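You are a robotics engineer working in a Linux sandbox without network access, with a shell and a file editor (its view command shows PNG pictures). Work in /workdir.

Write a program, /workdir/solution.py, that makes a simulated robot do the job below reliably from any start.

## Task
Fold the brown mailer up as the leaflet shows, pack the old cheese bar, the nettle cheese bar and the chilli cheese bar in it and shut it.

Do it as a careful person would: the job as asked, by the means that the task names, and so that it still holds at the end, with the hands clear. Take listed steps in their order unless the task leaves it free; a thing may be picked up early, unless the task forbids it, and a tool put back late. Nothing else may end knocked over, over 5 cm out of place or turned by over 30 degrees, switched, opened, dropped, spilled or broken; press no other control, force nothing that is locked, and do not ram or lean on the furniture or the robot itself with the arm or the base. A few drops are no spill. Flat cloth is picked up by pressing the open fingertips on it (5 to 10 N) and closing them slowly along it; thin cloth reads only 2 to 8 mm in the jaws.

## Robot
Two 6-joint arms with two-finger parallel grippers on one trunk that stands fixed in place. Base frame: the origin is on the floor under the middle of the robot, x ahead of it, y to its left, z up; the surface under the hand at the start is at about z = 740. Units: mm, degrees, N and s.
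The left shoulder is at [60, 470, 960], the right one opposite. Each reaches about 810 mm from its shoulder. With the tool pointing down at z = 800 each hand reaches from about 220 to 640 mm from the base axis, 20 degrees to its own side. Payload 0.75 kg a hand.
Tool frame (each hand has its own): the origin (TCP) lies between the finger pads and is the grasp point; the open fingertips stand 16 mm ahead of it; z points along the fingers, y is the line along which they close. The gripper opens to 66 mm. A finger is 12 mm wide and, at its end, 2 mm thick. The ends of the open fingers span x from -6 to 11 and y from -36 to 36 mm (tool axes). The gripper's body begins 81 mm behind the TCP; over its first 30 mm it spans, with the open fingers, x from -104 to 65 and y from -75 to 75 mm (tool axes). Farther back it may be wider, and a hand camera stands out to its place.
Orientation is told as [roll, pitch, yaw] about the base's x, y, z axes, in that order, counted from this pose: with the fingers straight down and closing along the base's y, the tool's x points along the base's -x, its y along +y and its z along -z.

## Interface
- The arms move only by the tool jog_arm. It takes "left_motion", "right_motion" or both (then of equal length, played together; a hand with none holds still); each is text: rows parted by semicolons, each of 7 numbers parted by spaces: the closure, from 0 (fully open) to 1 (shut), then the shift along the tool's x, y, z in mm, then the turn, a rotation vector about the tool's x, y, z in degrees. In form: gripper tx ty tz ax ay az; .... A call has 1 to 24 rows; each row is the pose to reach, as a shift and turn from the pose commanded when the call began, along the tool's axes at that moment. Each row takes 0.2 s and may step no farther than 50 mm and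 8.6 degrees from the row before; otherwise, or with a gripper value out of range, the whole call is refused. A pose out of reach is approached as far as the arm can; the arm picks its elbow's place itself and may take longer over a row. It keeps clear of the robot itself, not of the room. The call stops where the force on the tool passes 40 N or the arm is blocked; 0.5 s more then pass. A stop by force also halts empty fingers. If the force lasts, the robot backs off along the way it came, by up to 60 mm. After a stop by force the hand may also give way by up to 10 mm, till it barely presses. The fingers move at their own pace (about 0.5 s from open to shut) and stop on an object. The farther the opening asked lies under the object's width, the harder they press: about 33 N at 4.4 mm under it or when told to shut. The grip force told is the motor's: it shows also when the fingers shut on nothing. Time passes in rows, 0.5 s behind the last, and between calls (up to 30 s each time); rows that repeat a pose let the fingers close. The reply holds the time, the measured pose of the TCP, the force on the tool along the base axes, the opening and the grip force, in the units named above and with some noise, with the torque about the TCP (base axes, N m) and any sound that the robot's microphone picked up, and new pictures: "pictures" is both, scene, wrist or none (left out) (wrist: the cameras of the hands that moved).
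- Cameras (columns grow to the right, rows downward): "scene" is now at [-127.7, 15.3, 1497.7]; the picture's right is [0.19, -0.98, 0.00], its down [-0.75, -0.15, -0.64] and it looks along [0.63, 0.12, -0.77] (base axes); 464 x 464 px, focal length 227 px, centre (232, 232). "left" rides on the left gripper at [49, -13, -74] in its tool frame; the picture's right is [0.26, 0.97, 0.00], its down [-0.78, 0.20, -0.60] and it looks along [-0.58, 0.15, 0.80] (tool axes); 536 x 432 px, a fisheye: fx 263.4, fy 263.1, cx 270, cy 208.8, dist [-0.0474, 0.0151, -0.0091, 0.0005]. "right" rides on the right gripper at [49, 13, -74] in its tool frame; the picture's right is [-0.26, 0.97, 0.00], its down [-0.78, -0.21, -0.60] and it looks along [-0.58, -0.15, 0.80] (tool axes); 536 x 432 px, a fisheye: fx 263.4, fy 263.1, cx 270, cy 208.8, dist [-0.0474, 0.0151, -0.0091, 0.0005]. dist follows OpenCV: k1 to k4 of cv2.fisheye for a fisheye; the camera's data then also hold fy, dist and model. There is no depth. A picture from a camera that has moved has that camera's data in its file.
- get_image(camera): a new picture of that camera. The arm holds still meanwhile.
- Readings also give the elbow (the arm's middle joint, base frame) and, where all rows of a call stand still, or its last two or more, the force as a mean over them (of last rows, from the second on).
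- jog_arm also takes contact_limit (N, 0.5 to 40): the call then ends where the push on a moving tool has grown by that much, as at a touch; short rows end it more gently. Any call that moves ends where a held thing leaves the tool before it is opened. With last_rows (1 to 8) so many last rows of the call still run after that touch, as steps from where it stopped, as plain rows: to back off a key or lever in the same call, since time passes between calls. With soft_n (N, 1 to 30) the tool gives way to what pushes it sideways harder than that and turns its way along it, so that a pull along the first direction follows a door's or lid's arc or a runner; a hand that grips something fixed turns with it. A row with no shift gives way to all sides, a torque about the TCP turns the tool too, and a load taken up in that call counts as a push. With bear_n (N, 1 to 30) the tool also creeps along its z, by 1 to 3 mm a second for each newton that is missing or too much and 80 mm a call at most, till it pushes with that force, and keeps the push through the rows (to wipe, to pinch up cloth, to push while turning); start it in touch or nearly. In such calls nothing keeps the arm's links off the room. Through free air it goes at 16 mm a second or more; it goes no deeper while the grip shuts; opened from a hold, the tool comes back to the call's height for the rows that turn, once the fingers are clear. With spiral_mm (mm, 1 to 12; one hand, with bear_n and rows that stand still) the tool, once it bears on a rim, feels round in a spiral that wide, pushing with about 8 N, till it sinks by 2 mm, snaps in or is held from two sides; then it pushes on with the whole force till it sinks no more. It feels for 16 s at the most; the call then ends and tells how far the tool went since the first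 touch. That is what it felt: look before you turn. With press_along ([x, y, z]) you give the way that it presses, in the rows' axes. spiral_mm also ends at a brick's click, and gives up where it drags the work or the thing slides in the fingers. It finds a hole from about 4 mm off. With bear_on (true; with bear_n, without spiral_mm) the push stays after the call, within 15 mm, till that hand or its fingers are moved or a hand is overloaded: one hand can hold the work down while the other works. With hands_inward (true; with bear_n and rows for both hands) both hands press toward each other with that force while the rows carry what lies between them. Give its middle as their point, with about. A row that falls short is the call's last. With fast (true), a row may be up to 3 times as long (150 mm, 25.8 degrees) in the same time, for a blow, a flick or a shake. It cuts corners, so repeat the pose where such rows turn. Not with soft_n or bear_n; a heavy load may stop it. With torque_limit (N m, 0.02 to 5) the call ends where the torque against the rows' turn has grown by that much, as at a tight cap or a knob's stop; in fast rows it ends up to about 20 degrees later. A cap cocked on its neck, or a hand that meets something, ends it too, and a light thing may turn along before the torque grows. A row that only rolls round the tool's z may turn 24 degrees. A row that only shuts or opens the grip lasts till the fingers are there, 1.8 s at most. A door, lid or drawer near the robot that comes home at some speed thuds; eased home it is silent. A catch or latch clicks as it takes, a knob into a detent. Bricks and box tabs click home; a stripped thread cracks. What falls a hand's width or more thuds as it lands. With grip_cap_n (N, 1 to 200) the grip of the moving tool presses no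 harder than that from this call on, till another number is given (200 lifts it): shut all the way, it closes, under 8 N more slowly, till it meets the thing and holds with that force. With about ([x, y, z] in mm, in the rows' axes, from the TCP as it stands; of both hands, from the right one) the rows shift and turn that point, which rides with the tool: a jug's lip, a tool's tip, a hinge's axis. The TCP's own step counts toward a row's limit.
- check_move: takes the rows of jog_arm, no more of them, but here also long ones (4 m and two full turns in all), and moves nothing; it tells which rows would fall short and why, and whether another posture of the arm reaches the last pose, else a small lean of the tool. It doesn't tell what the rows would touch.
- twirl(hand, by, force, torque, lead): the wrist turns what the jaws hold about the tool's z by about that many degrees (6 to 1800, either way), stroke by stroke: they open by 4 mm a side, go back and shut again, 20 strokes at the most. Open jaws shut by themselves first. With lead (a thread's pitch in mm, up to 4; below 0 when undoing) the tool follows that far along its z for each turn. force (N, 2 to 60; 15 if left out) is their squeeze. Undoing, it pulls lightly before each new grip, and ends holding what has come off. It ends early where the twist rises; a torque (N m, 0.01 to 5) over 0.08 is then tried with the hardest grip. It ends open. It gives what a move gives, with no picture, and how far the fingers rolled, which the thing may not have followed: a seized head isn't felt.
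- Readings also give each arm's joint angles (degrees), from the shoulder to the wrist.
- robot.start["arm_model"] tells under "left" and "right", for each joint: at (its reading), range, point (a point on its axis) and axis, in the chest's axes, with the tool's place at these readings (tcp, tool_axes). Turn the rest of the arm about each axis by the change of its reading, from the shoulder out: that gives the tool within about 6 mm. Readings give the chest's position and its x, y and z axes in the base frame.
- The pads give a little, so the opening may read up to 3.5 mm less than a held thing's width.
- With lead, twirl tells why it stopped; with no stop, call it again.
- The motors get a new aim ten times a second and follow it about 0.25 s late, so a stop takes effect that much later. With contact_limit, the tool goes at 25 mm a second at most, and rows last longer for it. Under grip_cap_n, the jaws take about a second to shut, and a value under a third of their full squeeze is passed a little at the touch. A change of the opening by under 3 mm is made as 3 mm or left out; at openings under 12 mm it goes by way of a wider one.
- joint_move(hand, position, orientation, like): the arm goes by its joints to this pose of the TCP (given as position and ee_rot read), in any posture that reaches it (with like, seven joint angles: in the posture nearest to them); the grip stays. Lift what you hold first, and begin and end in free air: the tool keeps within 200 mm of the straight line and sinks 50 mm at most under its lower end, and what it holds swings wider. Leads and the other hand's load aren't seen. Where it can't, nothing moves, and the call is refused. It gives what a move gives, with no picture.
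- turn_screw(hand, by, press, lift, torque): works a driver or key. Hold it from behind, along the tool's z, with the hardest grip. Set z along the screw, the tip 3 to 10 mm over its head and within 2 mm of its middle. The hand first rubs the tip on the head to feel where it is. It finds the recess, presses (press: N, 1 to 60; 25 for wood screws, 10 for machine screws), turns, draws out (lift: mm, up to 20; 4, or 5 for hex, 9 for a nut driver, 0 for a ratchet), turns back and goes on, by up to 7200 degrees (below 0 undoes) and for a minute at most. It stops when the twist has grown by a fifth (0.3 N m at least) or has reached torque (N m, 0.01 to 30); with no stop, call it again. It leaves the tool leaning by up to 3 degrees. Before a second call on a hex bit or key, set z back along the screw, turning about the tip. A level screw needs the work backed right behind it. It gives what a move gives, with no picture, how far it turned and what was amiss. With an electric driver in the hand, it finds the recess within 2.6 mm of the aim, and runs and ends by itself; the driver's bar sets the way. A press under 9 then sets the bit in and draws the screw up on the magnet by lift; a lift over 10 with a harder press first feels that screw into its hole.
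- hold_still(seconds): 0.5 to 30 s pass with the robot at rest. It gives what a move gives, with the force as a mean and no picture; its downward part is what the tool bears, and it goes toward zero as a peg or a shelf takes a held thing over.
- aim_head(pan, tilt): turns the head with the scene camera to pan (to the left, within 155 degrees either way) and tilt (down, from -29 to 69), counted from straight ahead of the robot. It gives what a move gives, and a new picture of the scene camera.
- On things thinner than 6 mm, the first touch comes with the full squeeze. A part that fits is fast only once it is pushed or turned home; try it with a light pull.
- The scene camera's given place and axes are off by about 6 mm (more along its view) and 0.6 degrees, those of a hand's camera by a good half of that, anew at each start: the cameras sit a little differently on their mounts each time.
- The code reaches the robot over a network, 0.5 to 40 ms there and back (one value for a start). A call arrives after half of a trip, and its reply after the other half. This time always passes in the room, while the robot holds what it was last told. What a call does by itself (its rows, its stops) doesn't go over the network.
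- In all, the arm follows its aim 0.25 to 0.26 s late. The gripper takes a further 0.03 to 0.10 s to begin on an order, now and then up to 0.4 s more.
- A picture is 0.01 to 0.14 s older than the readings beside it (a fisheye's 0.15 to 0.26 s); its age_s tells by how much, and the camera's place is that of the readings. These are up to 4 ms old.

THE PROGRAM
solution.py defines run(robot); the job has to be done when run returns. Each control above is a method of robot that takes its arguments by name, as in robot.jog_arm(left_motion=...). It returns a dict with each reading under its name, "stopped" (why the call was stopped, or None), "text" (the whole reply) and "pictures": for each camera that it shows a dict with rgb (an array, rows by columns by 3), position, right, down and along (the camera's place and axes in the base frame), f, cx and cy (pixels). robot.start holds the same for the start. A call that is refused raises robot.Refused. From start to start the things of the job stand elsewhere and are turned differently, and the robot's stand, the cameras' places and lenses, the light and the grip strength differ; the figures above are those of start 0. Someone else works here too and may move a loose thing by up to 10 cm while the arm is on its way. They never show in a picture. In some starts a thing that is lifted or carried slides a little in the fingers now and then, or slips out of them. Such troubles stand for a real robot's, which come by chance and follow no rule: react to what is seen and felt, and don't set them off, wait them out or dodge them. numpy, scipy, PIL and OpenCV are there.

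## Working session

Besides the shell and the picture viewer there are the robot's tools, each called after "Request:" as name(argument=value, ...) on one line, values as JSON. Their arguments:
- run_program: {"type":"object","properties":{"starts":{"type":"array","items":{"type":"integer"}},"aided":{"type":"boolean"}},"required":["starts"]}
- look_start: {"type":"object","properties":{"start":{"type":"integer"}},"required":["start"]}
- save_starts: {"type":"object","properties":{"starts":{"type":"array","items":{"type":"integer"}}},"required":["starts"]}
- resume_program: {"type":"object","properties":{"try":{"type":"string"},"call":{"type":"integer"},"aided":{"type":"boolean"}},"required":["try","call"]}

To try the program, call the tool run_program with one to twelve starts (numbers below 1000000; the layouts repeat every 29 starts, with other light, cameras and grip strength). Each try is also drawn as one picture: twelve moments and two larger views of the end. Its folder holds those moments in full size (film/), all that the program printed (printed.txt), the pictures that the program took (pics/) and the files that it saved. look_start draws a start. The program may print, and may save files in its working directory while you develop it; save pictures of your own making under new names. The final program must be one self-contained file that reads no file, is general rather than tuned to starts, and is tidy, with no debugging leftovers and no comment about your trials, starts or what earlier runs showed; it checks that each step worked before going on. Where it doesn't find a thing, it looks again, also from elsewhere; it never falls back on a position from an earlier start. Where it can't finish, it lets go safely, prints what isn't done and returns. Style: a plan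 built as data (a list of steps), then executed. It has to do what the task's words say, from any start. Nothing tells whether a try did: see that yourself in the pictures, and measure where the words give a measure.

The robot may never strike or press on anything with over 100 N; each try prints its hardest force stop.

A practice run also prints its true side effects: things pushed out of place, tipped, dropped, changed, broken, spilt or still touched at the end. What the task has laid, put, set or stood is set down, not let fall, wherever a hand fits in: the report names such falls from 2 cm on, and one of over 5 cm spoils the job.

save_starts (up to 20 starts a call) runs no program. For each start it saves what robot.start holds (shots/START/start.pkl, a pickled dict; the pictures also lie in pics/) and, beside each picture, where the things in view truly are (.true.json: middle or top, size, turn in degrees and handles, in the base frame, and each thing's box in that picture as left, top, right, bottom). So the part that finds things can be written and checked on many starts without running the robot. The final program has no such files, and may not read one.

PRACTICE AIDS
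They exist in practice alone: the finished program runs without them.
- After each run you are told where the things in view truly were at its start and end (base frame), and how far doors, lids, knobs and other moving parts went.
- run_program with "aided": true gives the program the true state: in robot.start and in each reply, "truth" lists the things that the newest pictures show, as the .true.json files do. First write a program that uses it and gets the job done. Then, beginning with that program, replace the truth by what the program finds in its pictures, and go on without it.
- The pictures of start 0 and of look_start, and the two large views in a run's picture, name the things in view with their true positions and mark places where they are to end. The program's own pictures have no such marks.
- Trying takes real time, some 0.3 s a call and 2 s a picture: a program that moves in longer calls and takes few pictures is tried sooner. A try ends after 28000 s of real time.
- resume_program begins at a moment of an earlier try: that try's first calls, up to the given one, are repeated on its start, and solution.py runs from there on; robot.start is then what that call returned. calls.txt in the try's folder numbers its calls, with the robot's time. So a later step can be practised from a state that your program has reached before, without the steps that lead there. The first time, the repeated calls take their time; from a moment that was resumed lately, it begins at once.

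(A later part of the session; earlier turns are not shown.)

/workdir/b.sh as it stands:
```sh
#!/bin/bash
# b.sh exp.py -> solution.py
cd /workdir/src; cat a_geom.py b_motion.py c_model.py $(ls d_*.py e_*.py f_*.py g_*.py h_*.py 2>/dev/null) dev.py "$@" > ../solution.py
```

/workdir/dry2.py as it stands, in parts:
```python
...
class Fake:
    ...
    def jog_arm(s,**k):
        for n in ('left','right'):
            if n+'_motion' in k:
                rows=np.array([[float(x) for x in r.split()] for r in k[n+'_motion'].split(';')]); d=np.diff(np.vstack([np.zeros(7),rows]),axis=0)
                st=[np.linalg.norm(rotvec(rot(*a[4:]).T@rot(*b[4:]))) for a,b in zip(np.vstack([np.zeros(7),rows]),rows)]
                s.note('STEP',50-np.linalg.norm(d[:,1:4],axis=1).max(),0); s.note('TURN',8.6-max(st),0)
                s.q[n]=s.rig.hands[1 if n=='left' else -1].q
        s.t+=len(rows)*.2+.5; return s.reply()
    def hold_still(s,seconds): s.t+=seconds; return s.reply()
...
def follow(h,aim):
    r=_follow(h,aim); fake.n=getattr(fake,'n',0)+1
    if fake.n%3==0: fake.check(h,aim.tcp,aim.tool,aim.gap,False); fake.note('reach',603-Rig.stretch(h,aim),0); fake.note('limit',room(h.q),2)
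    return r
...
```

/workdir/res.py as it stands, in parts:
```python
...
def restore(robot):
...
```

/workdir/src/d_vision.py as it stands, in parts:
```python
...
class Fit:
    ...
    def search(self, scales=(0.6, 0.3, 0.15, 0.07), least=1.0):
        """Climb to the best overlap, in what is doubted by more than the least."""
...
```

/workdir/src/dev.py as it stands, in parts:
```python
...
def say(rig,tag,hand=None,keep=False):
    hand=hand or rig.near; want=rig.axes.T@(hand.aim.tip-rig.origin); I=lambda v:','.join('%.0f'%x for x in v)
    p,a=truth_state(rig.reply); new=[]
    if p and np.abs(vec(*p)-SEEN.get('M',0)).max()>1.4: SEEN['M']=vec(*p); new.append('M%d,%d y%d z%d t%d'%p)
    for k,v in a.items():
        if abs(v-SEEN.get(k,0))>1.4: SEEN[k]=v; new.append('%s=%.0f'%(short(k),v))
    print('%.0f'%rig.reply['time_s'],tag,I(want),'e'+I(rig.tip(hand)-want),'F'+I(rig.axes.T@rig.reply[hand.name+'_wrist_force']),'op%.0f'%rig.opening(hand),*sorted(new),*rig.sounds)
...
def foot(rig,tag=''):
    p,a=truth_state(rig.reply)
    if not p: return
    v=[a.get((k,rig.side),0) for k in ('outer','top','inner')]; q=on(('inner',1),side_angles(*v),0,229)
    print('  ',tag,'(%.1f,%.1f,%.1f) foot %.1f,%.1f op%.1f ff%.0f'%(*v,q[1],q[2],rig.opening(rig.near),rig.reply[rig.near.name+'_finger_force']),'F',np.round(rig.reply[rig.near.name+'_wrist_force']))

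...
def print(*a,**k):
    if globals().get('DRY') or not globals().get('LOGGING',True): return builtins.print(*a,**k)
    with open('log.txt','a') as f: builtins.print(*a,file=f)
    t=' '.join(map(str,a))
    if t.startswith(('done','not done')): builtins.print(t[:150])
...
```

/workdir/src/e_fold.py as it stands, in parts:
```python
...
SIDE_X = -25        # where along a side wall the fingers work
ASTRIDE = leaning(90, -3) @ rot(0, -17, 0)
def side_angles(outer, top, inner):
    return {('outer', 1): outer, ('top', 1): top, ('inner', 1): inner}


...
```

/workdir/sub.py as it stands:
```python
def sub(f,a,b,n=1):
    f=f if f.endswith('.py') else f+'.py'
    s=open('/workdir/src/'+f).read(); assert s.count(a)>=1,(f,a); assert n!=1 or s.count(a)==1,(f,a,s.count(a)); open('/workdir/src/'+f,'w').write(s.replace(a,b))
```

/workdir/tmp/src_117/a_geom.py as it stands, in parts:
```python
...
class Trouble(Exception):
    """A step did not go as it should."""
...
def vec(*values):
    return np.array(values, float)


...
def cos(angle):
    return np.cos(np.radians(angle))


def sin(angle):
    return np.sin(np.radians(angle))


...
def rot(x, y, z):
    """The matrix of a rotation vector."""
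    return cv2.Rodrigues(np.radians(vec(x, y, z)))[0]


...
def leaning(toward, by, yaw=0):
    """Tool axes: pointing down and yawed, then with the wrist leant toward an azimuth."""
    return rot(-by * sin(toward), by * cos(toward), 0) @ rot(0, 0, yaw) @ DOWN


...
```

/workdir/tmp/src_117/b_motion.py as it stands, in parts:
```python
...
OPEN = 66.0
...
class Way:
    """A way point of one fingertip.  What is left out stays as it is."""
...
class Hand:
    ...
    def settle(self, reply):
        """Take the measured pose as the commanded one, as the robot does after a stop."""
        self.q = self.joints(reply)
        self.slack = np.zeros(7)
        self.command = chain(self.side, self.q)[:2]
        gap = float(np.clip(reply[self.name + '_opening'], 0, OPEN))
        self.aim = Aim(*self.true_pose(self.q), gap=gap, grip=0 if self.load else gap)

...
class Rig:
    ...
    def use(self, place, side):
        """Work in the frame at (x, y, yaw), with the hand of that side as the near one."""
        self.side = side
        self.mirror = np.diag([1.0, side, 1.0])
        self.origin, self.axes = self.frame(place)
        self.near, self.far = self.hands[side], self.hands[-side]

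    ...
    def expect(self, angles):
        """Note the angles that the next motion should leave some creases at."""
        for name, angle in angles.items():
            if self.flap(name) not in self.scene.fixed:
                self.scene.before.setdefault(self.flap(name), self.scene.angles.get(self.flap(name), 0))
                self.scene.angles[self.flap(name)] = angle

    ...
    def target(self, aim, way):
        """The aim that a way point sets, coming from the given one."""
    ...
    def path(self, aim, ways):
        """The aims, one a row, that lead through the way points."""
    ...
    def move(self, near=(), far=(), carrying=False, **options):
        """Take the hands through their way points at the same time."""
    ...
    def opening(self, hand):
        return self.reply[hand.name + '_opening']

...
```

```bash
cd /workdir; cat > src/x6.py <<'E'
def stuck(robot):
    r=robot.start
    rig=restore(robot)
    for h in rig.hands.values(): h.settle(r)
    rig.scene.place=vec(367,-4,7); rig.use(rig.scene.place,1); rig.expect(side_angles(90,80,100))
    h=rig.near; h.aim=rig.target(h.aim,Way(at=(SIDE_X, 100.3, 21), turn=ASTRIDE, finger=0, gap=9, grip=0, push=(0, 0, 0))); h.command=h.follow(h.aim)
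    foot(rig,'start'); say(rig,'start')
    return rig
def rocked(lean, press):
    gap = (9.3 + 40 * sin(lean)) / cos(lean)
    return Way(at=(SIDE_X, 95.5, 61 - 40 * cos(lean) - gap * sin(lean)), turn=leaning(90, -lean) @ rot(0, -17, 0),
               finger=-1, gap=gap - 2, grip=0, push=(0, 0, -press), time=0.6)
def leave(rig):
    rig.move([Way(by=(0, 0, 4), finger=0, gap=36, push=(0, 0, 0), time=0.6), Way(at=(SIDE_X, 100.3, 21), turn=ASTRIDE, gap=OPEN, time=0.8),
              Way(time=0.4)], grip_cap_n=200); foot(rig,'opened'); say(rig,'opened')
    rig.move([Way(by=(-17, 0, 85)), Way(by=(0, 100, 30), speed=150)]); foot(rig,'left'); say(rig,'left')
E
cat > src/x7.py <<'E'
def run(robot):
    rig=stuck(robot)
    rig.move([Way(time=1.0)]); foot(rig,'waited')
    for l,p in ((7,6),(14,10),(20,10)):
        rig.move([rocked(l,p)]); foot(rig,'rock%d'%l); say(rig,'rock')
    leave(rig); print('done')
E
python3 res.py 117_start1019 9 1 "roll the left side wall in" x6.py x7.py
```

```text
117_start1019 roll the left side wall in call 484
```

Request:
resume_program(try="runs/117_start1019", call=528, aided=true)

```text
start 1019: the program ran to its end; ended at 810 s after 6 calls; force stops 0; side effects: none; picture: runs/118_start1019/film.png
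truly, at the start (base frame, mm): brown mailer middle [369.0, -18.0, 741.0], turned -117.0 degrees; old cheese bar middle [357.0, 320.0, 749.0], turned -145.0 degrees; brown mailer inside top [373.0, -20.0, 743.0], turned -117.0 degrees; nettle cheese bar middle [590.0, 206.0, 749.0], turned -164.0 degrees; chilli cheese bar middle [488.0, -354.0, 749.0], turned -33.0 degrees; brown mailer left front ear middle [348.0, 133.0, 741.0], turned to -0.0 degrees (shut 90.0, open 0.0); brown mailer left wall top middle [443.0, 130.0, 741.0], turned to 0.0 degrees (shut 90.0, open 0.0); brown mailer left inner wall middle [458.0, 159.0, 741.0], turned to 0.0 degrees (shut 90.0, open 0.0); brown mailer left outer wall middle [429.0, 100.0, 741.0], turned to -0.0 degrees (shut 90.0, open 0.0); brown mailer left back ear middle [504.0, 55.0, 741.0], turned to 0.0 degrees (shut 90.0, open 0.0); brown mailer front wall middle [290.0, 21.0, 741.0], turned to 0.0 degrees (shut 90.0, open 0.0); brown mailer right front ear middle [235.0, -92.0, 741.0], turned to -0.0 degrees (shut 90.0, open 0.0); brown mailer right outer wall middle [310.0, -137.0, 741.0], turned to -0.0 degrees (shut 90.0, open 0.0); brown mailer right wall top middle [295.0, -167.0, 741.0], turned to 0.0 degrees (shut 90.0, open 0.0); brown mailer right inner wall middle [281.0, -196.0, 741.0], turned to 0.0 degrees (shut 90.0, open 0.0); brown mailer right back ear middle [391.0, -170.0, 741.0], turned to 0.0 degrees (shut 90.0, open 0.0)
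truly, at the end (base frame, mm): brown mailer middle [373.0, -11.0, 741.0], turned -82.0 degrees; old cheese bar middle [430.0, 439.0, 749.0], turned 147.0 degrees; brown mailer inside top [377.0, -11.0, 743.0], turned -82.0 degrees; nettle cheese bar middle [552.0, 257.0, 749.0], turned -170.0 degrees; chilli cheese bar middle [458.0, -438.0, 749.0], turned -146.0 degrees; brown mailer left lid wing middle [418.0, 110.0, 859.0], turned to 0.0 degrees (shut 90.0, open 0.0); brown mailer left wall top middle [359.0, 88.0, 801.0], turned to 81.6 degrees (shut 90.0, open 0.0); brown mailer left front ear middle [326.0, 83.0, 770.0], turned to 89.5 degrees (shut 90.0, open 0.0); brown mailer left outer wall middle [358.0, 91.0, 771.0], turned to 89.6 degrees (shut 90.0, open 0.0); brown mailer left inner wall middle [359.0, 84.0, 772.0], turned to 97.6 degrees (shut 90.0, open 0.0); brown mailer right lid wing middle [450.0, -115.0, 859.0], turned to 1.3 degrees (shut 90.0, open 0.0); brown mailer right wall top middle [388.0, -110.0, 801.0], turned to 88.6 degrees (shut 90.0, open 0.0); brown mailer left back ear middle [392.0, 93.0, 770.0], turned to 89.5 degrees (shut 90.0, open 0.0); brown mailer right front ear middle [355.0, -115.0, 770.0], turned to 89.5 degrees (shut 90.0, open 0.0); brown mailer right outer wall middle [388.0, -114.0, 771.0], turned to 89.5 degrees (shut 90.0, open 0.0); brown mailer right inner wall middle [387.0, -106.0, 772.0], turned to 90.7 degrees (shut 90.0, open 0.0)
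truly, parts that move: brown mailer left front ear turns from 90 (shut) to 0 (open) degrees: -0 at the start, -13.5 to 146.7 on the way, 89.5 at the end; brown mailer left wall top turns from 90 (shut) to 0 (open) degrees: 0 at the start, 0 to 98.8 on the way, 81.6 at the end; brown mailer left inner wall turns from 90 (shut) to 0 (open) degrees: 0 at the start, 0 to 109.4 on the way, 97.6 at the end; brown mailer left outer wall turns from 90 (shut) to 0 (open) degrees: -0 at the start, -0.1 to 90.4 on the way, 89.6 at the end; brown mailer left back ear turns from 90 (shut) to 0 (open) degrees: 0 at the start, -5.5 to 146.3 on the way, 89.5 at the end; brown mailer front wall turns from 90 (shut) to 0 (open) degrees: 0 at the start, 0 to 141.2 on the way, 88.9 at the end; brown mailer right front ear turns from 90 (shut) to 0 (open) degrees: -0 at the start, -13.5 to 146.2 on the way, 89.5 at the end; brown mailer right outer wall turns from 90 (shut) to 0 (open) degrees: -0 at the start, -0.1 to 90.4 on the way, 89.5 at the end
done
```

```bash
cd /workdir; cat runs/118_start1019/log.txt | cut -c1-200
```

```text
   start (89.6,79.4,88.3) foot 83.9,3.4 op15.7 ff23 F [ 5. -9. -3.]
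799 start -25,100,21 e3,-8,12 F3,-10,-3 op16 Lbe=90 Lfe=90 Li=88 Lo=90 Lt=79 M372,-8 y9 z744 t2 Rt=89 b=88 f=88
   waited (89.8,78.1,90.0) foot 84.3,3.4 op15.4 ff21 F [ 5. -8. -3.]
   rock7 (90.4,70.6,109.4) foot 96.9,2.8 op8.8 ff16 F [-3.  8.  3.]
802 rock -25,95,20 e5,-5,16 F-2,8,3 op9 Li=109 Lt=71 b=87 f=87
   rock14 (90.4,79.5,100.8) foot 96.9,1.8 op10.3 ff33 F [-2.  6.  6.]
804 rock -25,95,17 e6,-5,17 F-1,6,6 op10 Li=101 Lt=80 click, click
   rock20 (90.4,81.2,99.2) foot 97.0,1.6 op13.4 ff32 F [-3.  8.  7.]
805 rock -25,95,15 e8,-6,19 F-2,8,7 op13 Li=99 Lt=81 M374,-10 y8 z745 t2 click, click
   opened (89.6,81.6,97.6) foot 95.7,1.7 op66.0 ff0 F [ 3. -9. -4.]
808 opened -25,100,21 e7,-9,18 F2,-9,-4 op66 Li=98 M373,-11 y8 z741 t0 b=89 f=89 click, click
   left (89.6,81.6,97.6) foot 95.7,1.7 op66.0 ff0 F [ 5. -6.  0.]
810 left -42,200,136 e2,-4,15 F4,-7,0 op66 Rfe=90 Ri=91 Ro=90 click, click
done
```

```bash
cd /workdir; ls runs/117_start1019 | grep -v "keep\|state"; awk '$2>760 && $2<812' runs/117_start1019/calls.txt | cut -c1-100; echo; awk '$2>630 && $2<700' runs/117_start1019/calls.txt | cut -c1-100 | tr '\n' ';'; sed -n 69,82p runs/117_start1019/log.txt | cut -c1-200; head -3 runs/117_start1019/calls.txt
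```

```text
calls.txt
film
film.png
log.txt
pics
printed.txt
solution.py
508 760.5 s joint_move
509 761.6 s hold_still
510 761.6 s get_image
511 761.6 s get_image
512 764.0 s joint_move
513 765.0 s joint_move
514 766.3 s joint_move
515 767.6 s joint_move
516 768.9 s joint_move
517 770.1 s joint_move
518 771.4 s joint_move
519 774.5 s jog_arm
520 775.6 s jog_arm
521 776.5 s jog_arm
522 782.0 s jog_arm
523 786.4 s jog_arm
524 789.9 s hold_still
525 791.7 s jog_arm
526 793.8 s jog_arm
527 797.2 s jog_arm
528 799.3 s jog_arm
529 801.7 s jog_arm
530 803.2 s jog_arm
531 804.3 s jog_arm
532 806.4 s jog_arm
533 807.9 s jog_arm
534 809.0 s jog_arm
535 810.5 s joint_move
536 811.8 s joint_move

419 630.8 s jog_arm;420 632.2 s joint_move;421 633.4 s joint_move;422 634.6 s joint_move;423 635.7 s joint_move;424 636.9 s joint_move;425 638.1 s joint_move;426 639.2 s hold_still;427 639.2 s get_image;428 639.2 s get_image;429 640.6 s joint_move;430 641.8 s joint_move;431 642.9 s hold_still;432 642.9 s get_image;433 642.9 s get_image;434 645.2 s joint_move;435 646.5 s joint_move;436 647.7 s joint_move;437 648.9 s joint_move;438 650.1 s joint_move;439 651.3 s joint_move;440 654.6 s jog_arm;441 655.7 s jog_arm;442 656.6 s jog_arm;443 661.9 s jog_arm;444 666.2 s jog_arm;445 669.7 s hold_still;446 672.8 s jog_arm;447 676.6 s jog_arm;448 678.7 s jog_arm;449 681.2 s jog_arm;450 683.5 s jog_arm;451 687.9 s jog_arm;452 689.1 s joint_move;453 690.4 s joint_move;454 691.7 s joint_move;455 692.9 s joint_move;456 694.5 s joint_move;457 696.0 s joint_move;458 697.7 s jog_arm;459 698.8 s hold_still;460 698.8 s get_image;461 698.9 s get_image;== 604 roll the right side wall in lead -1
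618 pinch -8,166,2 e-0,2,0 F-3,2,25 op57
627 lifted -8,166,2 e-0,3,1 F-6,5,26 op54 Ri=33
643 LOOK 374,-3,7 d-0.7,0.2,-0.6 m0.97/1247 Rbe=83(87) Ri=16(13)
657 hold -8,-42,4 e1,1,0 F4,7,16 op0 M369,-2 y8 z741 t0 Ri=13
666 bent -25,88,52 e1,-4,4 F-3,1,15 op31 M368,0 y8 z741 t0 Rbe=90 Rfe=90 Ri=41 Ro=90 Rt=85
   shut (90.3,69.4,110.6) foot 96.9,3.0 op8.6 ff17 F [ 3.  6. -4.]
   rocked (90.4,80.2,100.3) foot 97.1,1.7 op13.9 ff33 F [ -7. -13.  24.]
   light (90.4,80.1,100.3) foot 97.0,1.7 op17.9 ff4 F [-4. -6. 27.]
   open (89.6,80.3,98.9) foot 95.8,1.8 op66.0 ff0 F [ 5.  7. -2.]
703 LOOK 366,-3,7 d-1.1,0.1,-0.9 m0.94/1376 Lfe=83(86) Rfe=83(90) Rbe=81(90) Ro=89 Rt=61(80) Ri=126(99)
712 ridge -24,97,63 e-0,-1,-1 F5,-5,25 op0 M361,-2 y8 z742 t0 Ri=92 Rt=88 b=88 f=88 click, click
   pressed (89.5,88.6,90.7) foot 95.8,0.8 op0.0 ff27 F [ 5.  4. -3.]
725 LOOK 366,-4,7 d-0.5,0.3,-0.8 m0.95/1174 Lfe=82(86) Lbe=82(86)
1 1.2 s joint_move
2 2.4 s joint_move
3 3.7 s joint_move
```

```bash
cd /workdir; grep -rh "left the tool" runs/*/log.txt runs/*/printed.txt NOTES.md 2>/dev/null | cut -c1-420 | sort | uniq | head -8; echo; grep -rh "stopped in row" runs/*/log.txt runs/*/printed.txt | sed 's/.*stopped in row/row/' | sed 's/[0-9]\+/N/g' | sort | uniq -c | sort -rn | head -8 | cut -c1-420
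```

```text
   > 307.6 M373,-2 y2 z742 t0 Rbe=4 b=72 f=17 [301. -43. 774.] [ 0.  1. -1.] op49.9 ff0  stopped in row 3 (right hand): the held thing left the tool; the commanded pose is now the measured one
<run_path>.Trouble: stopped in row 3 (right hand): the held thing left the tool; the commanded pose is now the measured one
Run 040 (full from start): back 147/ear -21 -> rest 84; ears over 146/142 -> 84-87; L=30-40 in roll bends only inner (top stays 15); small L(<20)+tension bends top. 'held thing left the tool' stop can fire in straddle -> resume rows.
STOP stopped in row 3 (left hand): the held thing left the tool; the commanded pose is now the measured one
lay the blank out: stopped (left hand): the held thing left the tool; the commanded pose is now the measured one
lay the blank out: stopped (right hand): the held thing left the tool; the commanded pose is now the measured one
lay the blank out: stopped in row 5 (left hand): the held thing left the tool; the commanded pose is now the measured one
lay the blank out: stopped in row 5 (right hand): the held thing left the tool; the commanded pose is now the measured one

     25 row N (right hand): the force on the tool passed its limit at N N (the readings are from after the stop); the commanded pose is now the measured one
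     13 row N (left hand): the force on the tool passed its limit at N N (the readings are from after the stop); the commanded pose is now the measured one
      7 row N (right hand): the held thing left the tool; the commanded pose is now the measured one
      5 row N (left hand): the held thing left the tool; the commanded pose is now the measured one
      1 row N (right hand): the force on the tool passed its limit at N N (the readings are f
```

```bash
cd /workdir; cat > src/x7.py <<'E'
def run(robot):
    def show(t,r): print(t,r['left_position'],r['right_position'],r['left_opening'],r['stopped'])
    show('start',robot.start)
    r=robot.jog_arm(left_motion=';'.join(['1 0 0 0 0 0 0']*4),grip_cap_n=1); show('cap',r)
    r=robot.jog_arm(left_motion=';'.join('%.2f 0 0 %d 0 0 0'%(.72,-20*i) for i in range(1,8))); show('up',r)
    show('hold',robot.hold_still(seconds=1))
    r=robot.jog_arm(left_motion=';'.join('1 0 0 %d 0 0 0'%(15*i) for i in range(1,14)),contact_limit=12); show('down',r)
    show('hold',robot.hold_still(seconds=1))
    r=robot.jog_arm(right_motion='1 0 0 0 0 0 0;1 0 0 0 0 0 0;1 0 0 0 0 0 0'); show('right still',r)
    print('done')
E
./b.sh x7.py
```

```text
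(no output)
```

Request:
resume_program(try="runs/117_start1019", call=528)

```text
start 1019: the program ran to its end; ended at 811 s after 6 calls; force stops 0; side effects: none; picture: runs/119_start1019/film.png
truly, at the start (base frame, mm): brown mailer middle [369.0, -18.0, 741.0], turned -117.0 degrees; old cheese bar middle [357.0, 320.0, 749.0], turned -145.0 degrees; brown mailer inside top [373.0, -20.0, 743.0], turned -117.0 degrees; nettle cheese bar middle [590.0, 206.0, 749.0], turned -164.0 degrees; chilli cheese bar middle [488.0, -354.0, 749.0], turned -33.0 degrees; brown mailer left front ear middle [348.0, 133.0, 741.0], turned to -0.0 degrees (shut 90.0, open 0.0); brown mailer left wall top middle [443.0, 130.0, 741.0], turned to 0.0 degrees (shut 90.0, open 0.0); brown mailer left inner wall middle [458.0, 159.0, 741.0], turned to 0.0 degrees (shut 90.0, open 0.0); brown mailer left outer wall middle [429.0, 100.0, 741.0], turned to -0.0 degrees (shut 90.0, open 0.0); brown mailer left back ear middle [504.0, 55.0, 741.0], turned to 0.0 degrees (shut 90.0, open 0.0); brown mailer front wall middle [290.0, 21.0, 741.0], turned to 0.0 degrees (shut 90.0, open 0.0); brown mailer right front ear middle [235.0, -92.0, 741.0], turned to -0.0 degrees (shut 90.0, open 0.0); brown mailer right outer wall middle [310.0, -137.0, 741.0], turned to -0.0 degrees (shut 90.0, open 0.0); brown mailer right wall top middle [295.0, -167.0, 741.0], turned to 0.0 degrees (shut 90.0, open 0.0); brown mailer right inner wall middle [281.0, -196.0, 741.0], turned to 0.0 degrees (shut 90.0, open 0.0); brown mailer right back ear middle [391.0, -170.0, 741.0], turned to 0.0 degrees (shut 90.0, open 0.0)
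truly, at the end (base frame, mm): brown mailer middle [291.0, -58.0, 800.0], turned -71.0 degrees; old cheese bar middle [430.0, 439.0, 749.0], turned 147.0 degrees; brown mailer inside top [293.0, -57.0, 797.0], turned -71.0 degrees; nettle cheese bar middle [552.0, 257.0, 749.0], turned -170.0 degrees; chilli cheese bar middle [458.0, -438.0, 749.0], turned -146.0 degrees; brown mailer left front ear middle [285.0, 47.0, 835.0], turned to 86.9 degrees (shut 90.0, open 0.0); brown mailer left inner wall middle [316.0, 70.0, 802.0], turned to 44.9 degrees (shut 90.0, open 0.0); brown mailer left wall top middle [292.0, 90.0, 802.0], turned to 56.9 degrees (shut 90.0, open 0.0); brown mailer left outer wall middle [273.0, 65.0, 801.0], turned to 51.1 degrees (shut 90.0, open 0.0); brown mailer front wall middle [317.0, -49.0, 861.0], turned to 88.0 degrees (shut 90.0, open 0.0); brown mailer left lid wing middle [367.0, 89.0, 742.0], turned to -0.0 degrees (shut 90.0, open 0.0); brown mailer right outer wall middle [353.0, -146.0, 801.0], turned to 89.5 degrees (shut 90.0, open 0.0); brown mailer right inner wall middle [351.0, -139.0, 801.0], turned to 90.8 degrees (shut 90.0, open 0.0); brown mailer right wall top middle [380.0, -133.0, 802.0], turned to 88.5 degrees (shut 90.0, open 0.0); brown mailer right back ear middle [352.0, -142.0, 768.0], turned to 89.5 degrees (shut 90.0, open 0.0); brown mailer back wall middle [321.0, -47.0, 741.0], turned to 88.3 degrees (shut 90.0, open 0.0)
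truly, parts that move: brown mailer left front ear turns from 90 (shut) to 0 (open) degrees: -0 at the start, -0 to 89.5 on the way, 86.9 at the end; brown mailer left wall top turns from 90 (shut) to 0 (open) degrees: 0 at the start, 0 to 80.9 on the way, 56.9 at the end; brown mailer left inner wall turns from 90 (shut) to 0 (open) degrees: 0 at the start, 0 to 88.3 on the way, 44.9 at the end; brown mailer left outer wall turns from 90 (shut) to 0 (open) degrees: -0 at the start, -0 to 89.6 on the way, 51.1 at the end; brown mailer left back ear turns from 90 (shut) to 0 (open) degrees: 0 at the start, 0 to 0 on the way, 0 at the end; brown mailer front wall turns from 90 (shut) to 0 (open) degrees: 0 at the start, 0 to 88 on the way, 88 at the end; brown mailer right front ear turns from 90 (shut) to 0 (open) degrees: -0 at the start, -0 to -0 on the way, -0 at the end; brown mailer right outer wall turns from 90 (shut) to 0 (open) degrees: -0 at the start, -0 to 89.5 on the way, 89.5 at the end
done
```

```bash
cd /workdir; cat runs/119_start1019/log.txt | cut -c1-260
```

```text
start [334.7, 101.4, 785.1] [361.8, -271.1, 879.1] 15.7 None
cap [335.1, 103.5, 784.1] [361.7, -271.2, 879.1] 16.7 None
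up [301.9, 93.9, 912.1] [361.5, -271.3, 879.1] 27.2 None
hold [302.1, 93.8, 912.8] [361.4, -271.3, 879.2] 27.1 None
down [315.8, 96.0, 871.7] [361.4, -271.4, 879.4] 0.0 stopped in row 4 (left hand): the held thing left the tool; the commanded pose is now the measured one
hold [315.8, 96.0, 871.7] [361.4, -271.4, 879.3] 0.0 None
right still [315.8, 96.0, 871.7] [361.4, -271.4, 879.3] 0.0 None
done
```

```bash
cd /workdir; cat > tmp/ed.py <<'E'
import sys; sys.path.insert(0,'/workdir')
from sub import sub
sub('b_motion','''                first += int(re.search(r'row (\\d+)', stop)[1])
''','''                first += int(re.search(r'row (\\d+)', stop)[1])
                loser = self.hands[1 if 'left hand' in stop else -1]
                rows.setdefault(loser, [(loser.aim.grip, *loser.command)] * count)
''')
sub('e_fold','''    if not 5 < rig.opening(rig.near) < 14:
        raise Trouble('the fingers do not hold a rolled wall')
    rig.move([rocked(7, 6), rocked(14, 10), rocked(20, 10), Way()])
''','''    if 5 < rig.opening(rig.near) < 24:
        rig.move([rocked(7, 6), rocked(14, 10), rocked(20, 10), Way()])
''')
E
python3 tmp/ed.py; grep -n "def sink_tabs" -A22 src/e_fold.py; grep -n "left the tool" -B4 -A14 src/b_motion.py; cat src/g_close.py
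```

```text
294:def sink_tabs(rig):
295-    """With the fingers astride a rolled wall: squeeze its tabs over their slots, then rock the hand to draw them in."""
296-    def rocked(lean, press):
297-        gap = (9.3 + 40 * sin(lean)) / cos(lean)
298-        return Way(at=(SIDE_X, 95.5, 61 - 40 * cos(lean) - gap * sin(lean)), turn=leaning(90, -lean) @ rot(0, -17, 0),
299-                   finger=-1, gap=gap - 2, grip=0, push=(0, 0, -press), time=0.6)
300-
301-    rig.move([Way(at=(SIDE_X, 100.3, 21), turn=ASTRIDE, finger=0, gap=9, grip=0, push=(0, 0, 0), time=1.4), Way()], grip_cap_n=200)
302-    foot(rig, 'shut')
303-    if 5 < rig.opening(rig.near) < 24:
304-        rig.move([rocked(7, 6), rocked(14, 10), rocked(20, 10), Way()])
305-    foot(rig, 'rocked')
306-    rig.move([Way(by=(0, 0, 4), finger=0, gap=36, push=(0, 0, 0), time=0.6), Way(at=(SIDE_X, 100.3, 21), turn=ASTRIDE, gap=OPEN, time=0.8),
307-              Way(time=0.4), Way(by=(-17, 0, 85)), Way(by=(0, 100, 30), speed=150)], grip_cap_n=200)
308-    foot(rig, 'open')
309-    rig.expect(side_angles(90, 80, 100))
310-
311-
312-def press_ridge(rig):
313-    """Press a rolled wall down with the shut fingers till its tabs click home."""
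314-    ridge = vec(-24, 97, 63)
315-    rig.jump(rig.near, Way(at=ridge + (0, 30, 55), turn=leaning(90, 4, 90), finger=0), [Way(at=ridge)])
316-    rig.move([Way(gap=0, time=0.8), Way(at=ridge + (0, 0, 12)), Way(at=ridge, speed=25)])
248-            motions = {hand.name + '_motion': hand.spell(rows[hand][first:first + 24]) for hand in rows}
249-            stop = self.hear(self.robot.jog_arm(**motions, **options))['stopped']
250-            if not stop:
251-                first += 24
252:            elif 'left the tool' in stop and not carrying:      # a flap has slid along the fingers
253-                first += int(re.search(r'row (\d+)', stop)[1])
254-                loser = self.hands[1 if 'left hand' in stop else -1]
255-                rows.setdefault(loser, [(loser.aim.grip, *loser.command)] * count)
256-                for hand in rows:
257-                    hand.command = chain(hand.side, hand.joints(self.reply))[:2]
258-                    rows[hand][first:first] = [(rows[hand][first - 1][0], *halfway(hand.command, rows[hand][first - 1][1:])),
259-                                               rows[hand][first - 1]]
260-                count += 2
261-            else:
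262-                for hand in rows:
263-                    hand.settle(self.reply)
264-                raise Trouble(stop)
265-
266-    def press(self, hand, force):


# ---------------------------------------------------------------- the lid

SHUT = 84.5         # the lid's crease is bent at least so far when the lid is home
LID_TOP = 62.2      # over the table, when it is shut


def hold_side(rig, goal=None):
    """Grip the far side wall with the far hand, and hold the box down or move it to a place."""
    turn, spot = leaning(180, 15, 180), vec(-37, -100, 42)
    ways = [Way(at=spot + (-8, 0, 30), gap=34, time=0.6), Way(at=spot), Way(gap=9, grip=0, time=1.0)]
    ways += [Way(push=(0, 0, -8))] if goal is None else [Way(time=0.6), Way(at=spot, turn=turn, place=goal, time=3), Way(time=0.6)]
    rig.jump(rig.far, Way(at=spot + (-20, -20, 50), turn=turn, finger=0), ways)
    rig.move(far=ways)


def let_side_go(rig):
    rig.move(far=[Way(gap=34, push=(0, 0, 0), time=0.6), Way(time=0.4), Way(by=(-12, 0, 40)), Way(by=(-5, -150, 40), speed=150)])


def carry_box(rig, goal, side):
    """Move the box to a place by the wall on one of its sides."""
    rig.use(rig.scene.place, -side)
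    hold_side(rig, goal)
    rig.scene.place = goal
    rig.use(goal, -side)
    let_side_go(rig)


def crease(rig, flap, spot, axes, angle, dwell):
    """Grip a flap of the lid by its faces and roll it round its crease, which leaves the lid upright."""
    def roll(bend, out=0):
        angles = {**rig.angles, flap: bend}
        angles['lid'] = angles.get('lid', 0) + bend / 30
        turn = folded(angles)[flap][0] @ axes
        return Way(at=on(flap, angles, *spot) - out * turn[:, 2], turn=turn, finger=0)

    start, rest = rig.angles.get(flap, 0), 0.58 * angle - 4
    bend = [roll(step) for step in np.linspace(start, angle, 6)]
    rig.jump(rig.near, roll(start, 60), bend)
    rig.expect({flap: rest})
    rig.move([Way(gap=46, time=0.6), bend[0], Way(gap=CARD, grip=0, time=1.0), Way()])
    say(rig, 'clamp')
    rig.move(bend[1:] + [Way(time=dwell)])
    say(rig, 'bent')
    rig.move([roll((angle + rest) / 2), roll(rest), Way(gap=36, time=0.6), roll(rest, 55)])
    say(rig, 'off')


def bend_flaps(rig):
    """Bend the near wing in, and the tuck too if it is still straight, while the far hand holds the box."""
    hold_side(rig)
    if rig.angles['tuck'] < 45:
        crease(rig, 'tuck', (TUCK_X + 20, 66), aimed(vec(-cos(65), -sin(65), 0), vec(sin(65), -cos(65), 0)), 112, 3)
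    if rig.angles['wing', 1] < 30:
        crease(rig, ('wing', 1), (175, WING_Y + 22), aimed(vec(-cos(64), -sin(64), 0), vec(-1, 0, 0)), 82, 0.4)
    if rig.angles['wing', 1] < 79:
        squeeze_wing(rig, 152)
    let_side_go(rig)


def squeeze_wing(rig, over):
    """Take the wing on round its crease with the front finger, the other one backing the lid."""
    turn = leaning(90, 62, -90)

    def poke(wing, force=0):
        angles = {**rig.angles, ('wing', 1): wing}
        at = on(('wing', 1), angles, 172, WING_Y + 36, -1)
        axes, shift = folded(angles)['lid']
        gap = min((at - shift) @ axes[:, 2] + np.interp(wing, (90, 120), (14, 0)), OPEN) if wing > 60 else 50
        return Way(at=at + (np.interp(wing, (50, 80, 110), (0, -5, 0)), 0, 0), turn=turn, finger=-1, gap=gap, push=(0, -force, 0), speed=50)

    start = poke(rig.angles['wing', 1] - 12)
    ways = [poke(wing, np.interp(wing, (50, 90, 150), (0, 3, 2))) for wing in np.linspace(55, over, 6)]
    rig.jump(rig.near, Way(at=start.at + (0, 50, 15), turn=turn, finger=-1), ways)
    rig.expect({('wing', 1): 92})
    rig.move([Way(gap=50, time=0.6), start] + ways)
    say(rig, 'over')
    rig.wait(8)
    rig.move([poke(wing) for wing in (130, 110, 90, 75)] + [Way(by=(0, 70, 30))])
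    say(rig, 'off')


def over_lid(tilt):
    """Tool axes with one finger in front of the other, tilted about the lid's crease."""
    return rot(0, tilt, 0) @ leaning(90, 25, 90)


def wedge(rig, lid, tuck, reach, force, slack=0):
    """The way point with the front fingertip on the tuck and the other one behind the lid."""
    angles = {**rig.angles, 'lid': lid, 'tuck': tuck}
    turn = over_lid(-lid / 3)
    front = on('tuck', angles, TUCK_X + reach, 20, -0.5)
    axes, shift = folded(angles)['lid']
    gap = (front - shift) @ axes[:, 2] / (turn[:, 1] @ axes[:, 2]) + slack
    return Way(at=front, turn=turn, finger=1, gap=min(gap, OPEN), push=(0, 0, -force), speed=35)


def enter_wedge(rig, ways, then):
    """Come down astride the crease between the lid and the tuck."""
    rig.jump(rig.far, Way(at=(0, -250, 145), finger=0))
    rig.jump(rig.near, Way(at=ways[0].at + (0, 20, 40), turn=ways[0].turn, finger=1), ways + then)
    rig.move([Way(gap=ways[0].gap, time=0.6)] + ways)
    say(rig, 'in')
    if np.linalg.norm(rig.miss(rig.near)) > 14:
        raise Trouble('the fingers have caught on the lid')


def squeeze_tuck(rig):
    """Bend the tuck on till it stays square to the lid."""
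    lid = rig.angles['lid']
    over = [wedge(rig, lid, 122, 36, 4, 6), wedge(rig, lid, 135, 36, 4), wedge(rig, lid, 152, 36, 4)]
    rig.expect({'tuck': 90, 'lid': lid})
    enter_wedge(rig, [wedge(rig, lid + 2, 65, 36, 0, 28), wedge(rig, lid + 1, 90, 36, 2, 28), wedge(rig, lid, 110, 36, 4, 22)], over)
    rig.move(over)
    say(rig, 'over')
    rig.wait(8)
    rig.move([wedge(rig, lid, 125, 36, 0, 14), wedge(rig, lid, 100, 36, 0, 28), Way(by=(0, 10, 45)), Way(by=(0, 120, 0), speed=150)])
    say(rig, 'off')


def leave_lid(rig, force):
    """Hold the lid down till its crease has set, wedge its tuck against the front wall and lift the finger off briskly."""
    rig.move([Way(push=(0, 0, -force), time=0.6)])
    rig.wait(10)
    rig.move([Way(push=(-force / 5, 0, -force), time=0.8), Way(time=0.4)])
    say(rig, 'pressed')
    rig.move([Way(by=(-5, 0, 30), push=(0, 0, 0), speed=400), Way(by=(0, 150, 55), speed=150)])
    say(rig, 'off')


def tuck_in(rig):
    """Take the lid down with the back finger while the front one steers the tuck into the box."""
    def rock(z, tilt, gap, force):
        return Way(at=(-10, 20, z), turn=over_lid(tilt), finger=-1, gap=gap, push=(0, 0, -force), time=1.0)

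    rig.use(rig.scene.place, -1 if rig.scene.place[2] > 0 else 1)       # the other hand's wrist would run out of turn
    start = np.clip(rig.angles['lid'], 0, 58)
    carry = [wedge(rig, lid, 116, 29, 2.5) for lid in (start, 20, 40, 55, 65, 73) if lid >= start]
    down = [rock(76, -9, 50, 3), rock(69, 1, 64, 5), rock(LID_TOP, 7, OPEN, 9)]       # the front finger stays above the wall
    rig.expect({'lid': 90, 'tuck': 90})
    enter_wedge(rig, [wedge(rig, start, 88, 29, 0, 28), wedge(rig, start, 112, 29, 2, 18)], carry + down)
    rig.move(carry)
    say(rig, 'carried')
    rig.move(down)
    leave_lid(rig, 11)


def press_lid(rig):
    """Press the lid home with the shut fingers if it has sprung up again."""
    if rig.angles['lid'] > SHUT:
        return
    spot = vec(-24, 10, LID_TOP)
    above = spot + (0, 0, 18 + 85 * cos(min(rig.angles['lid'], 90)) / sin(rig.angles['lid']))
    rig.jump(rig.near, Way(at=above + (0, 20, 20), turn=leaning(90, 15, 90), finger=0), [Way(at=spot)])
    rig.expect({'lid': 90, 'tuck': 90})
    rig.move([Way(at=above, gap=0, time=0.8), Way(at=spot, push=(0, 0, -5), speed=20)])
    leave_lid(rig, 16)
```

```bash
cd /workdir; ./b.sh; time python3 dry2.py 6 19 2>&1 | tail -12 | cut -c1-200; python3 final.py; md5sum solution.py; wc solution.py; rm -rf tmp/src_120; cp -r src tmp/src_120; cp solution.py tmp/final_120.py
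```

```text
6 lead 1 t1044 c556 cpu8 moved old [460.  440.  -33.7] | moved nettle [580.  300.  -46.3] | drop [np.float64(2.7), np.float64(2.7)] | done 
      raise the fron/base:6
19 lead 1 t1077 c577 cpu9 moved old [460.  440.  -33.7] | moved nettle [580.  300.  -46.3] | moved chilli [ 480.  -400.   -21.7] | drop [np.float64(2.7), np.float64(2.7)] | done 
      raise the fron/base:6
undefined set()
unused {None, '_', '__init__', 'run'}
attrs never read set()
 unused in rise {'hand'}
2082 lines, longest 150 prints ["print(f'{step.name}: {trouble}')", "print('not done: ' + '; '.join(step.name for step in plan) if plan else 'done')"]
af5ca8aff7eace141c8c049acb2f9e5f  solution.py
  2081  13208 103883 solution.py
real	0m17.779s
user	0m17.835s
sys	0m0.098s
```

Request:
run_program(starts=[1024,1025,1026,1027,1028,1029,1030,1031,1032,1033,1034,1035])

```text
start 1024: the program ran to its end; ended at 1290 s after 845 calls; force stops 0; side effects: none; picture: runs/120_start1024/film.png
truly, at the start (base frame, mm): brown mailer middle [274.0, -137.0, 741.0], turned -67.0 degrees; old cheese bar middle [424.0, 118.0, 749.0], turned -15.0 degrees; brown mailer inside top [277.0, -135.0, 743.0], turned -67.0 degrees; nettle cheese bar middle [600.0, 226.0, 749.0], turned -173.0 degrees; chilli cheese bar middle [443.0, -387.0, 749.0], turned 146.0 degrees; brown mailer left lid wing middle [391.0, 38.0, 741.0], turned to 0.0 degrees (shut 90.0, open 0.0); brown mailer left back ear middle [304.0, 14.0, 741.0], turned to 0.0 degrees (shut 90.0, open 0.0); brown mailer left wall top middle [208.0, 16.0, 741.0], turned to 0.0 degrees (shut 90.0, open 0.0); brown mailer left inner wall middle [195.0, 45.0, 741.0], turned to 0.0 degrees (shut 90.0, open 0.0);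 brown mailer left outer wall middle [221.0, -14.0, 741.0], turned to -0.0 degrees (shut 90.0, open 0.0); brown mailer right inner wall middle [352.0, -319.0, 741.0], turned to 0.0 degrees (shut 90.0, open 0.0); brown mailer right wall top middle [339.0, -289.0, 741.0], turned to 0.0 degrees (shut 90.0, open 0.0); brown mailer right outer wall middle [326.0, -259.0, 741.0], turned to -0.0 degrees (shut 90.0, open 0.0); brown mailer right back ear middle [404.0, -218.0, 741.0], turned to 0.0 degrees (shut 90.0, open 0.0); brown mailer lid middle [435.0, -67.0, 741.0], turned to -0.0 degrees (shut 90.0, open 0.0); brown mailer back wall middle [355.0, -101.0, 741.0], turned to -0.0 degrees (shut 90.0, open 0.0)
truly, at the end (base frame, mm): brown mailer right wall top middle [371.0, -114.0, 801.0], turned to 87.0 degrees (shut 90.0, open 0.0); brown mailer right outer wall middle [371.0, -117.0, 771.0], turned to 89.5 degrees (shut 90.0, open 0.0); brown mailer right inner wall middle [371.0, -110.0, 772.0], turned to 92.3 degrees (shut 90.0, open 0.0); brown mailer left wall top middle [363.0, 86.0, 801.0], turned to 89.7 degrees (shut 90.0, open 0.0); brown mailer left outer wall middle [362.0, 90.0, 771.0], turned to 89.5 degrees (shut 90.0, open 0.0); brown mailer left lid wing middle [363.0, 78.0, 776.0], turned to 90.2 degrees (shut 90.0, open 0.0)
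truly, parts that move: brown mailer left lid wing turns from 90 (shut) to 0 (open) degrees: 0 at the start, 0 to 157.5 on the way, 90.2 at the end; brown mailer left back ear turns from 90 (shut) to 0 (open) degrees: 0 at the start, -1 to 145.1 on the way, 89.5 at the end; brown mailer left wall top turns from 90 (shut) to 0 (open) degrees: 0 at the start, 0 to 98.8 on the way, 89.7 at the end; brown mailer left inner wall turns from 90 (shut) to 0 (open) degrees: 0 at the start, 0 to 106.7 on the way, 89.6 at the end; brown mailer left outer wall turns from 90 (shut) to 0 (open) degrees: -0 at the start, -0.1 to 90.4 on the way, 89.5 at the end; brown mailer right inner wall turns from 90 (shut) to 0 (open) degrees: 0 at the start, 0 to 109.5 on the way, 92.3 at the end; brown mailer right wall top turns from 90 (shut) to 0 (open) degrees: 0 at the start, 0 to 93.3 on the way, 87 at the end; brown mailer right outer wall turns from 90 (shut) to 0 (open) degrees: -0 at the start, -0.1 to 90.4 on the way, 89.5 at the end
done

start 1025: the program ran to its end; ended at 1340 s after 869 calls; force stops 1, the hardest at 40 N; side effects: none; picture: runs/120_start1025/film.png
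truly, at the start (base frame, mm): brown mailer middle [357.0, -19.0, 741.0], turned -116.0 degrees; old cheese bar middle [373.0, 386.0, 749.0], turned 15.0 degrees; brown mailer inside top [361.0, -21.0, 743.0], turned -116.0 degrees; nettle cheese bar middle [326.0, 252.0, 749.0], turned 20.0 degrees; chilli cheese bar middle [382.0, -373.0, 749.0], turned 150.0 degrees; brown mailer left front ear middle [334.0, 132.0, 741.0], turned to -0.0 degrees (shut 90.0, open 0.0); brown mailer right outer wall middle [299.0, -139.0, 741.0], turned to -0.0 degrees (shut 90.0, open 0.0); brown mailer left inner wall middle [444.0, 159.0, 741.0], turned to 0.0 degrees (shut 90.0, open 0.0); brown mailer left wall top middle [430.0, 130.0, 741.0], turned to 0.0 degrees (shut 90.0, open 0.0); brown mailer right back ear middle [380.0, -171.0, 741.0], turned to 0.0 degrees (shut 90.0, open 0.0); brown mailer left outer wall middle [415.0, 101.0, 741.0], turned to -0.0 degrees (shut 90.0, open 0.0); brown mailer right wall top middle [285.0, -168.0, 741.0], turned to 0.0 degrees (shut 90.0, open 0.0); brown mailer back wall middle [437.0, -58.0, 741.0], turned to -0.0 degrees (shut 90.0, open 0.0); brown mailer right front ear middle [224.0, -94.0, 741.0], turned to -0.0 degrees (shut 90.0, open 0.0); brown mailer right inner wall middle [270.0, -197.0, 741.0], turned to 0.0 degrees (shut 90.0, open 0.0); brown mailer front wall middle [278.0, 20.0, 741.0], turned to 0.0 degrees (shut 90.0, open 0.0)
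truly, at the end (base frame, mm): brown mailer right wall top middle [391.0, -111.0, 801.0], turned to 87.7 degrees (shut 90.0, open 0.0); brown mailer right outer wall middle [391.0, -115.0, 771.0], turned to 89.5 degrees (shut 90.0, open 0.0); brown mailer left wall top middle [371.0, 88.0, 801.0], turned to 89.2 degrees (shut 90.0, open 0.0); brown mailer right inner wall middle [390.0, -108.0, 772.0], turned to 91.6 degrees (shut 90.0, open 0.0); brown mailer left outer wall middle [371.0, 91.0, 771.0], turned to 89.5 degrees (shut 90.0, open 0.0); brown mailer left lid wing middle [372.0, 80.0, 777.0], turned to 89.4 degrees (shut 90.0, open 0.0)
truly, parts that move: brown mailer left front ear turns from 90 (shut) to 0 (open) degrees: -0 at the start, -10.9 to 145.7 on the way, 89.5 at the end; brown mailer right outer wall turns from 90 (shut) to 0 (open) degrees: -0 at the start, -0.1 to 90.4 on the way, 89.5 at the end; brown mailer left inner wall turns from 90 (shut) to 0 (open) degrees: 0 at the start, 0 to 105.8 on the way, 90.1 at the end; brown mailer left wall top turns from 90 (shut) to 0 (open) degrees: 0 at the start, 0 to 98.5 on the way, 89.2 at the end; brown mailer right back ear turns from 90 (shut) to 0 (open) degrees: 0 at the start, -17.1 to 147.9 on the way, 89.5 at the end; brown mailer left outer wall turns from 90 (shut) to 0 (open) degrees: -0 at the start, -0.1 to 90.4 on the way, 89.5 at the end; brown mailer right wall top turns from 90 (shut) to 0 (open) degrees: 0 at the start, 0 to 94.9 on the way, 87.7 at the end; brown mailer back wall turns from 90 (shut) to 0 (open) degrees: -0 at the start, -0 to 142.7 on the way, 91.1 at the end
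lay the blank out: stopped in row 7 (left hand): the force on the tool passed its limit at 40 N (the readings are from after the stop); the commanded pose is now the measured one
done

start 1026: the program ran to its end; ended at 1196 s after 778 calls; force stops 0; side effects: none; picture: runs/120_start1026/film.png
truly, at the start (base frame, mm): brown mailer middle [342.0, -30.0, 741.0], turned -74.0 degrees; old cheese bar middle [581.0, 212.0, 749.0], turned 157.0 degrees; brown mailer inside top [346.0, -29.0, 743.0], turned -74.0 degrees; nettle cheese bar middle [538.0, 345.0, 749.0], turned -44.0 degrees; chilli cheese bar middle [528.0, -352.0, 749.0], turned -137.0 degrees; brown mailer right outer wall middle [378.0, -158.0, 741.0], turned to -0.0 degrees (shut 90.0, open 0.0); brown mailer right front ear middle [292.0, -175.0, 741.0], turned to -0.0 degrees (shut 90.0, open 0.0); brown mailer right wall top middle [387.0, -190.0, 741.0], turned to 0.0 degrees (shut 90.0, open 0.0); brown mailer front wall middle [257.0, -54.0, 741.0], turned to 0.0 degrees (shut 90.0, open 0.0); brown mailer right inner wall middle [395.0, -221.0, 741.0], turned to 0.0 degrees (shut 90.0, open 0.0); brown mailer right back ear middle [460.0, -128.0, 741.0], turned to 0.0 degrees (shut 90.0, open 0.0); brown mailer left inner wall middle [289.0, 161.0, 741.0], turned to 0.0 degrees (shut 90.0, open 0.0); brown mailer left wall top middle [298.0, 130.0, 741.0], turned to 0.0 degrees (shut 90.0, open 0.0); brown mailer left outer wall middle [307.0, 98.0, 741.0], turned to -0.0 degrees (shut 90.0, open 0.0); brown mailer back wall middle [428.0, -7.0, 741.0], turned to -0.0 degrees (shut 90.0, open 0.0); brown mailer left back ear middle [392.0, 115.0, 741.0],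 turned to 0.0 degrees (shut 90.0, open 0.0)
truly, at the end (base frame, mm): brown mailer right wall top middle [388.0, -102.0, 801.0], turned to 87.2 degrees (shut 90.0, open 0.0); brown mailer left wall top middle [377.0, 98.0, 801.0], turned to 88.5 degrees (shut 90.0, open 0.0); brown mailer right outer wall middle [389.0, -106.0, 771.0], turned to 89.5 degrees (shut 90.0, open 0.0); brown mailer right inner wall middle [388.0, -98.0, 772.0], turned to 92.1 degrees (shut 90.0, open 0.0); brown mailer left outer wall middle [377.0, 101.0, 771.0], turned to 89.5 degrees (shut 90.0, open 0.0); brown mailer left lid wing middle [378.0, 89.0, 776.0], turned to 92.5 degrees (shut 90.0, open 0.0)
truly, parts that move: brown mailer right outer wall turns from 90 (shut) to 0 (open) degrees: -0 at the start, -0.1 to 90.5 on the way, 89.5 at the end; brown mailer right front ear turns from 90 (shut) to 0 (open) degrees: -0 at the start, -21.4 to 149.1 on the way, 89.5 at the end; brown mailer right wall top turns from 90 (shut) to 0 (open) degrees: 0 at the start, -0.1 to 97.9 on the way, 87.2 at the end; brown mailer front wall turns from 90 (shut) to 0 (open) degrees: 0 at the start, 0 to 144 on the way, 89.4 at the end; brown mailer right inner wall turns from 90 (shut) to 0 (open) degrees: 0 at the start, 0 to 110.3 on the way, 92.1 at the end; brown mailer right back ear turns from 90 (shut) to 0 (open) degrees: 0 at the start, -16.3 to 148.6 on the way, 89.5 at the end; brown mailer left inner wall turns from 90 (shut) to 0 (open) degrees: 0 at the start, 0 to 106.6 on the way, 90.8 at the end; brown mailer left wall top turns from 90 (shut) to 0 (open) degrees: 0 at the start, -0.1 to 98.8 on the way, 88.5 at the end
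done

start 1027: the program ran to its end; ended at 1240 s after 795 calls; force stops 0; side effects: none; picture: runs/120_start1027/film.png
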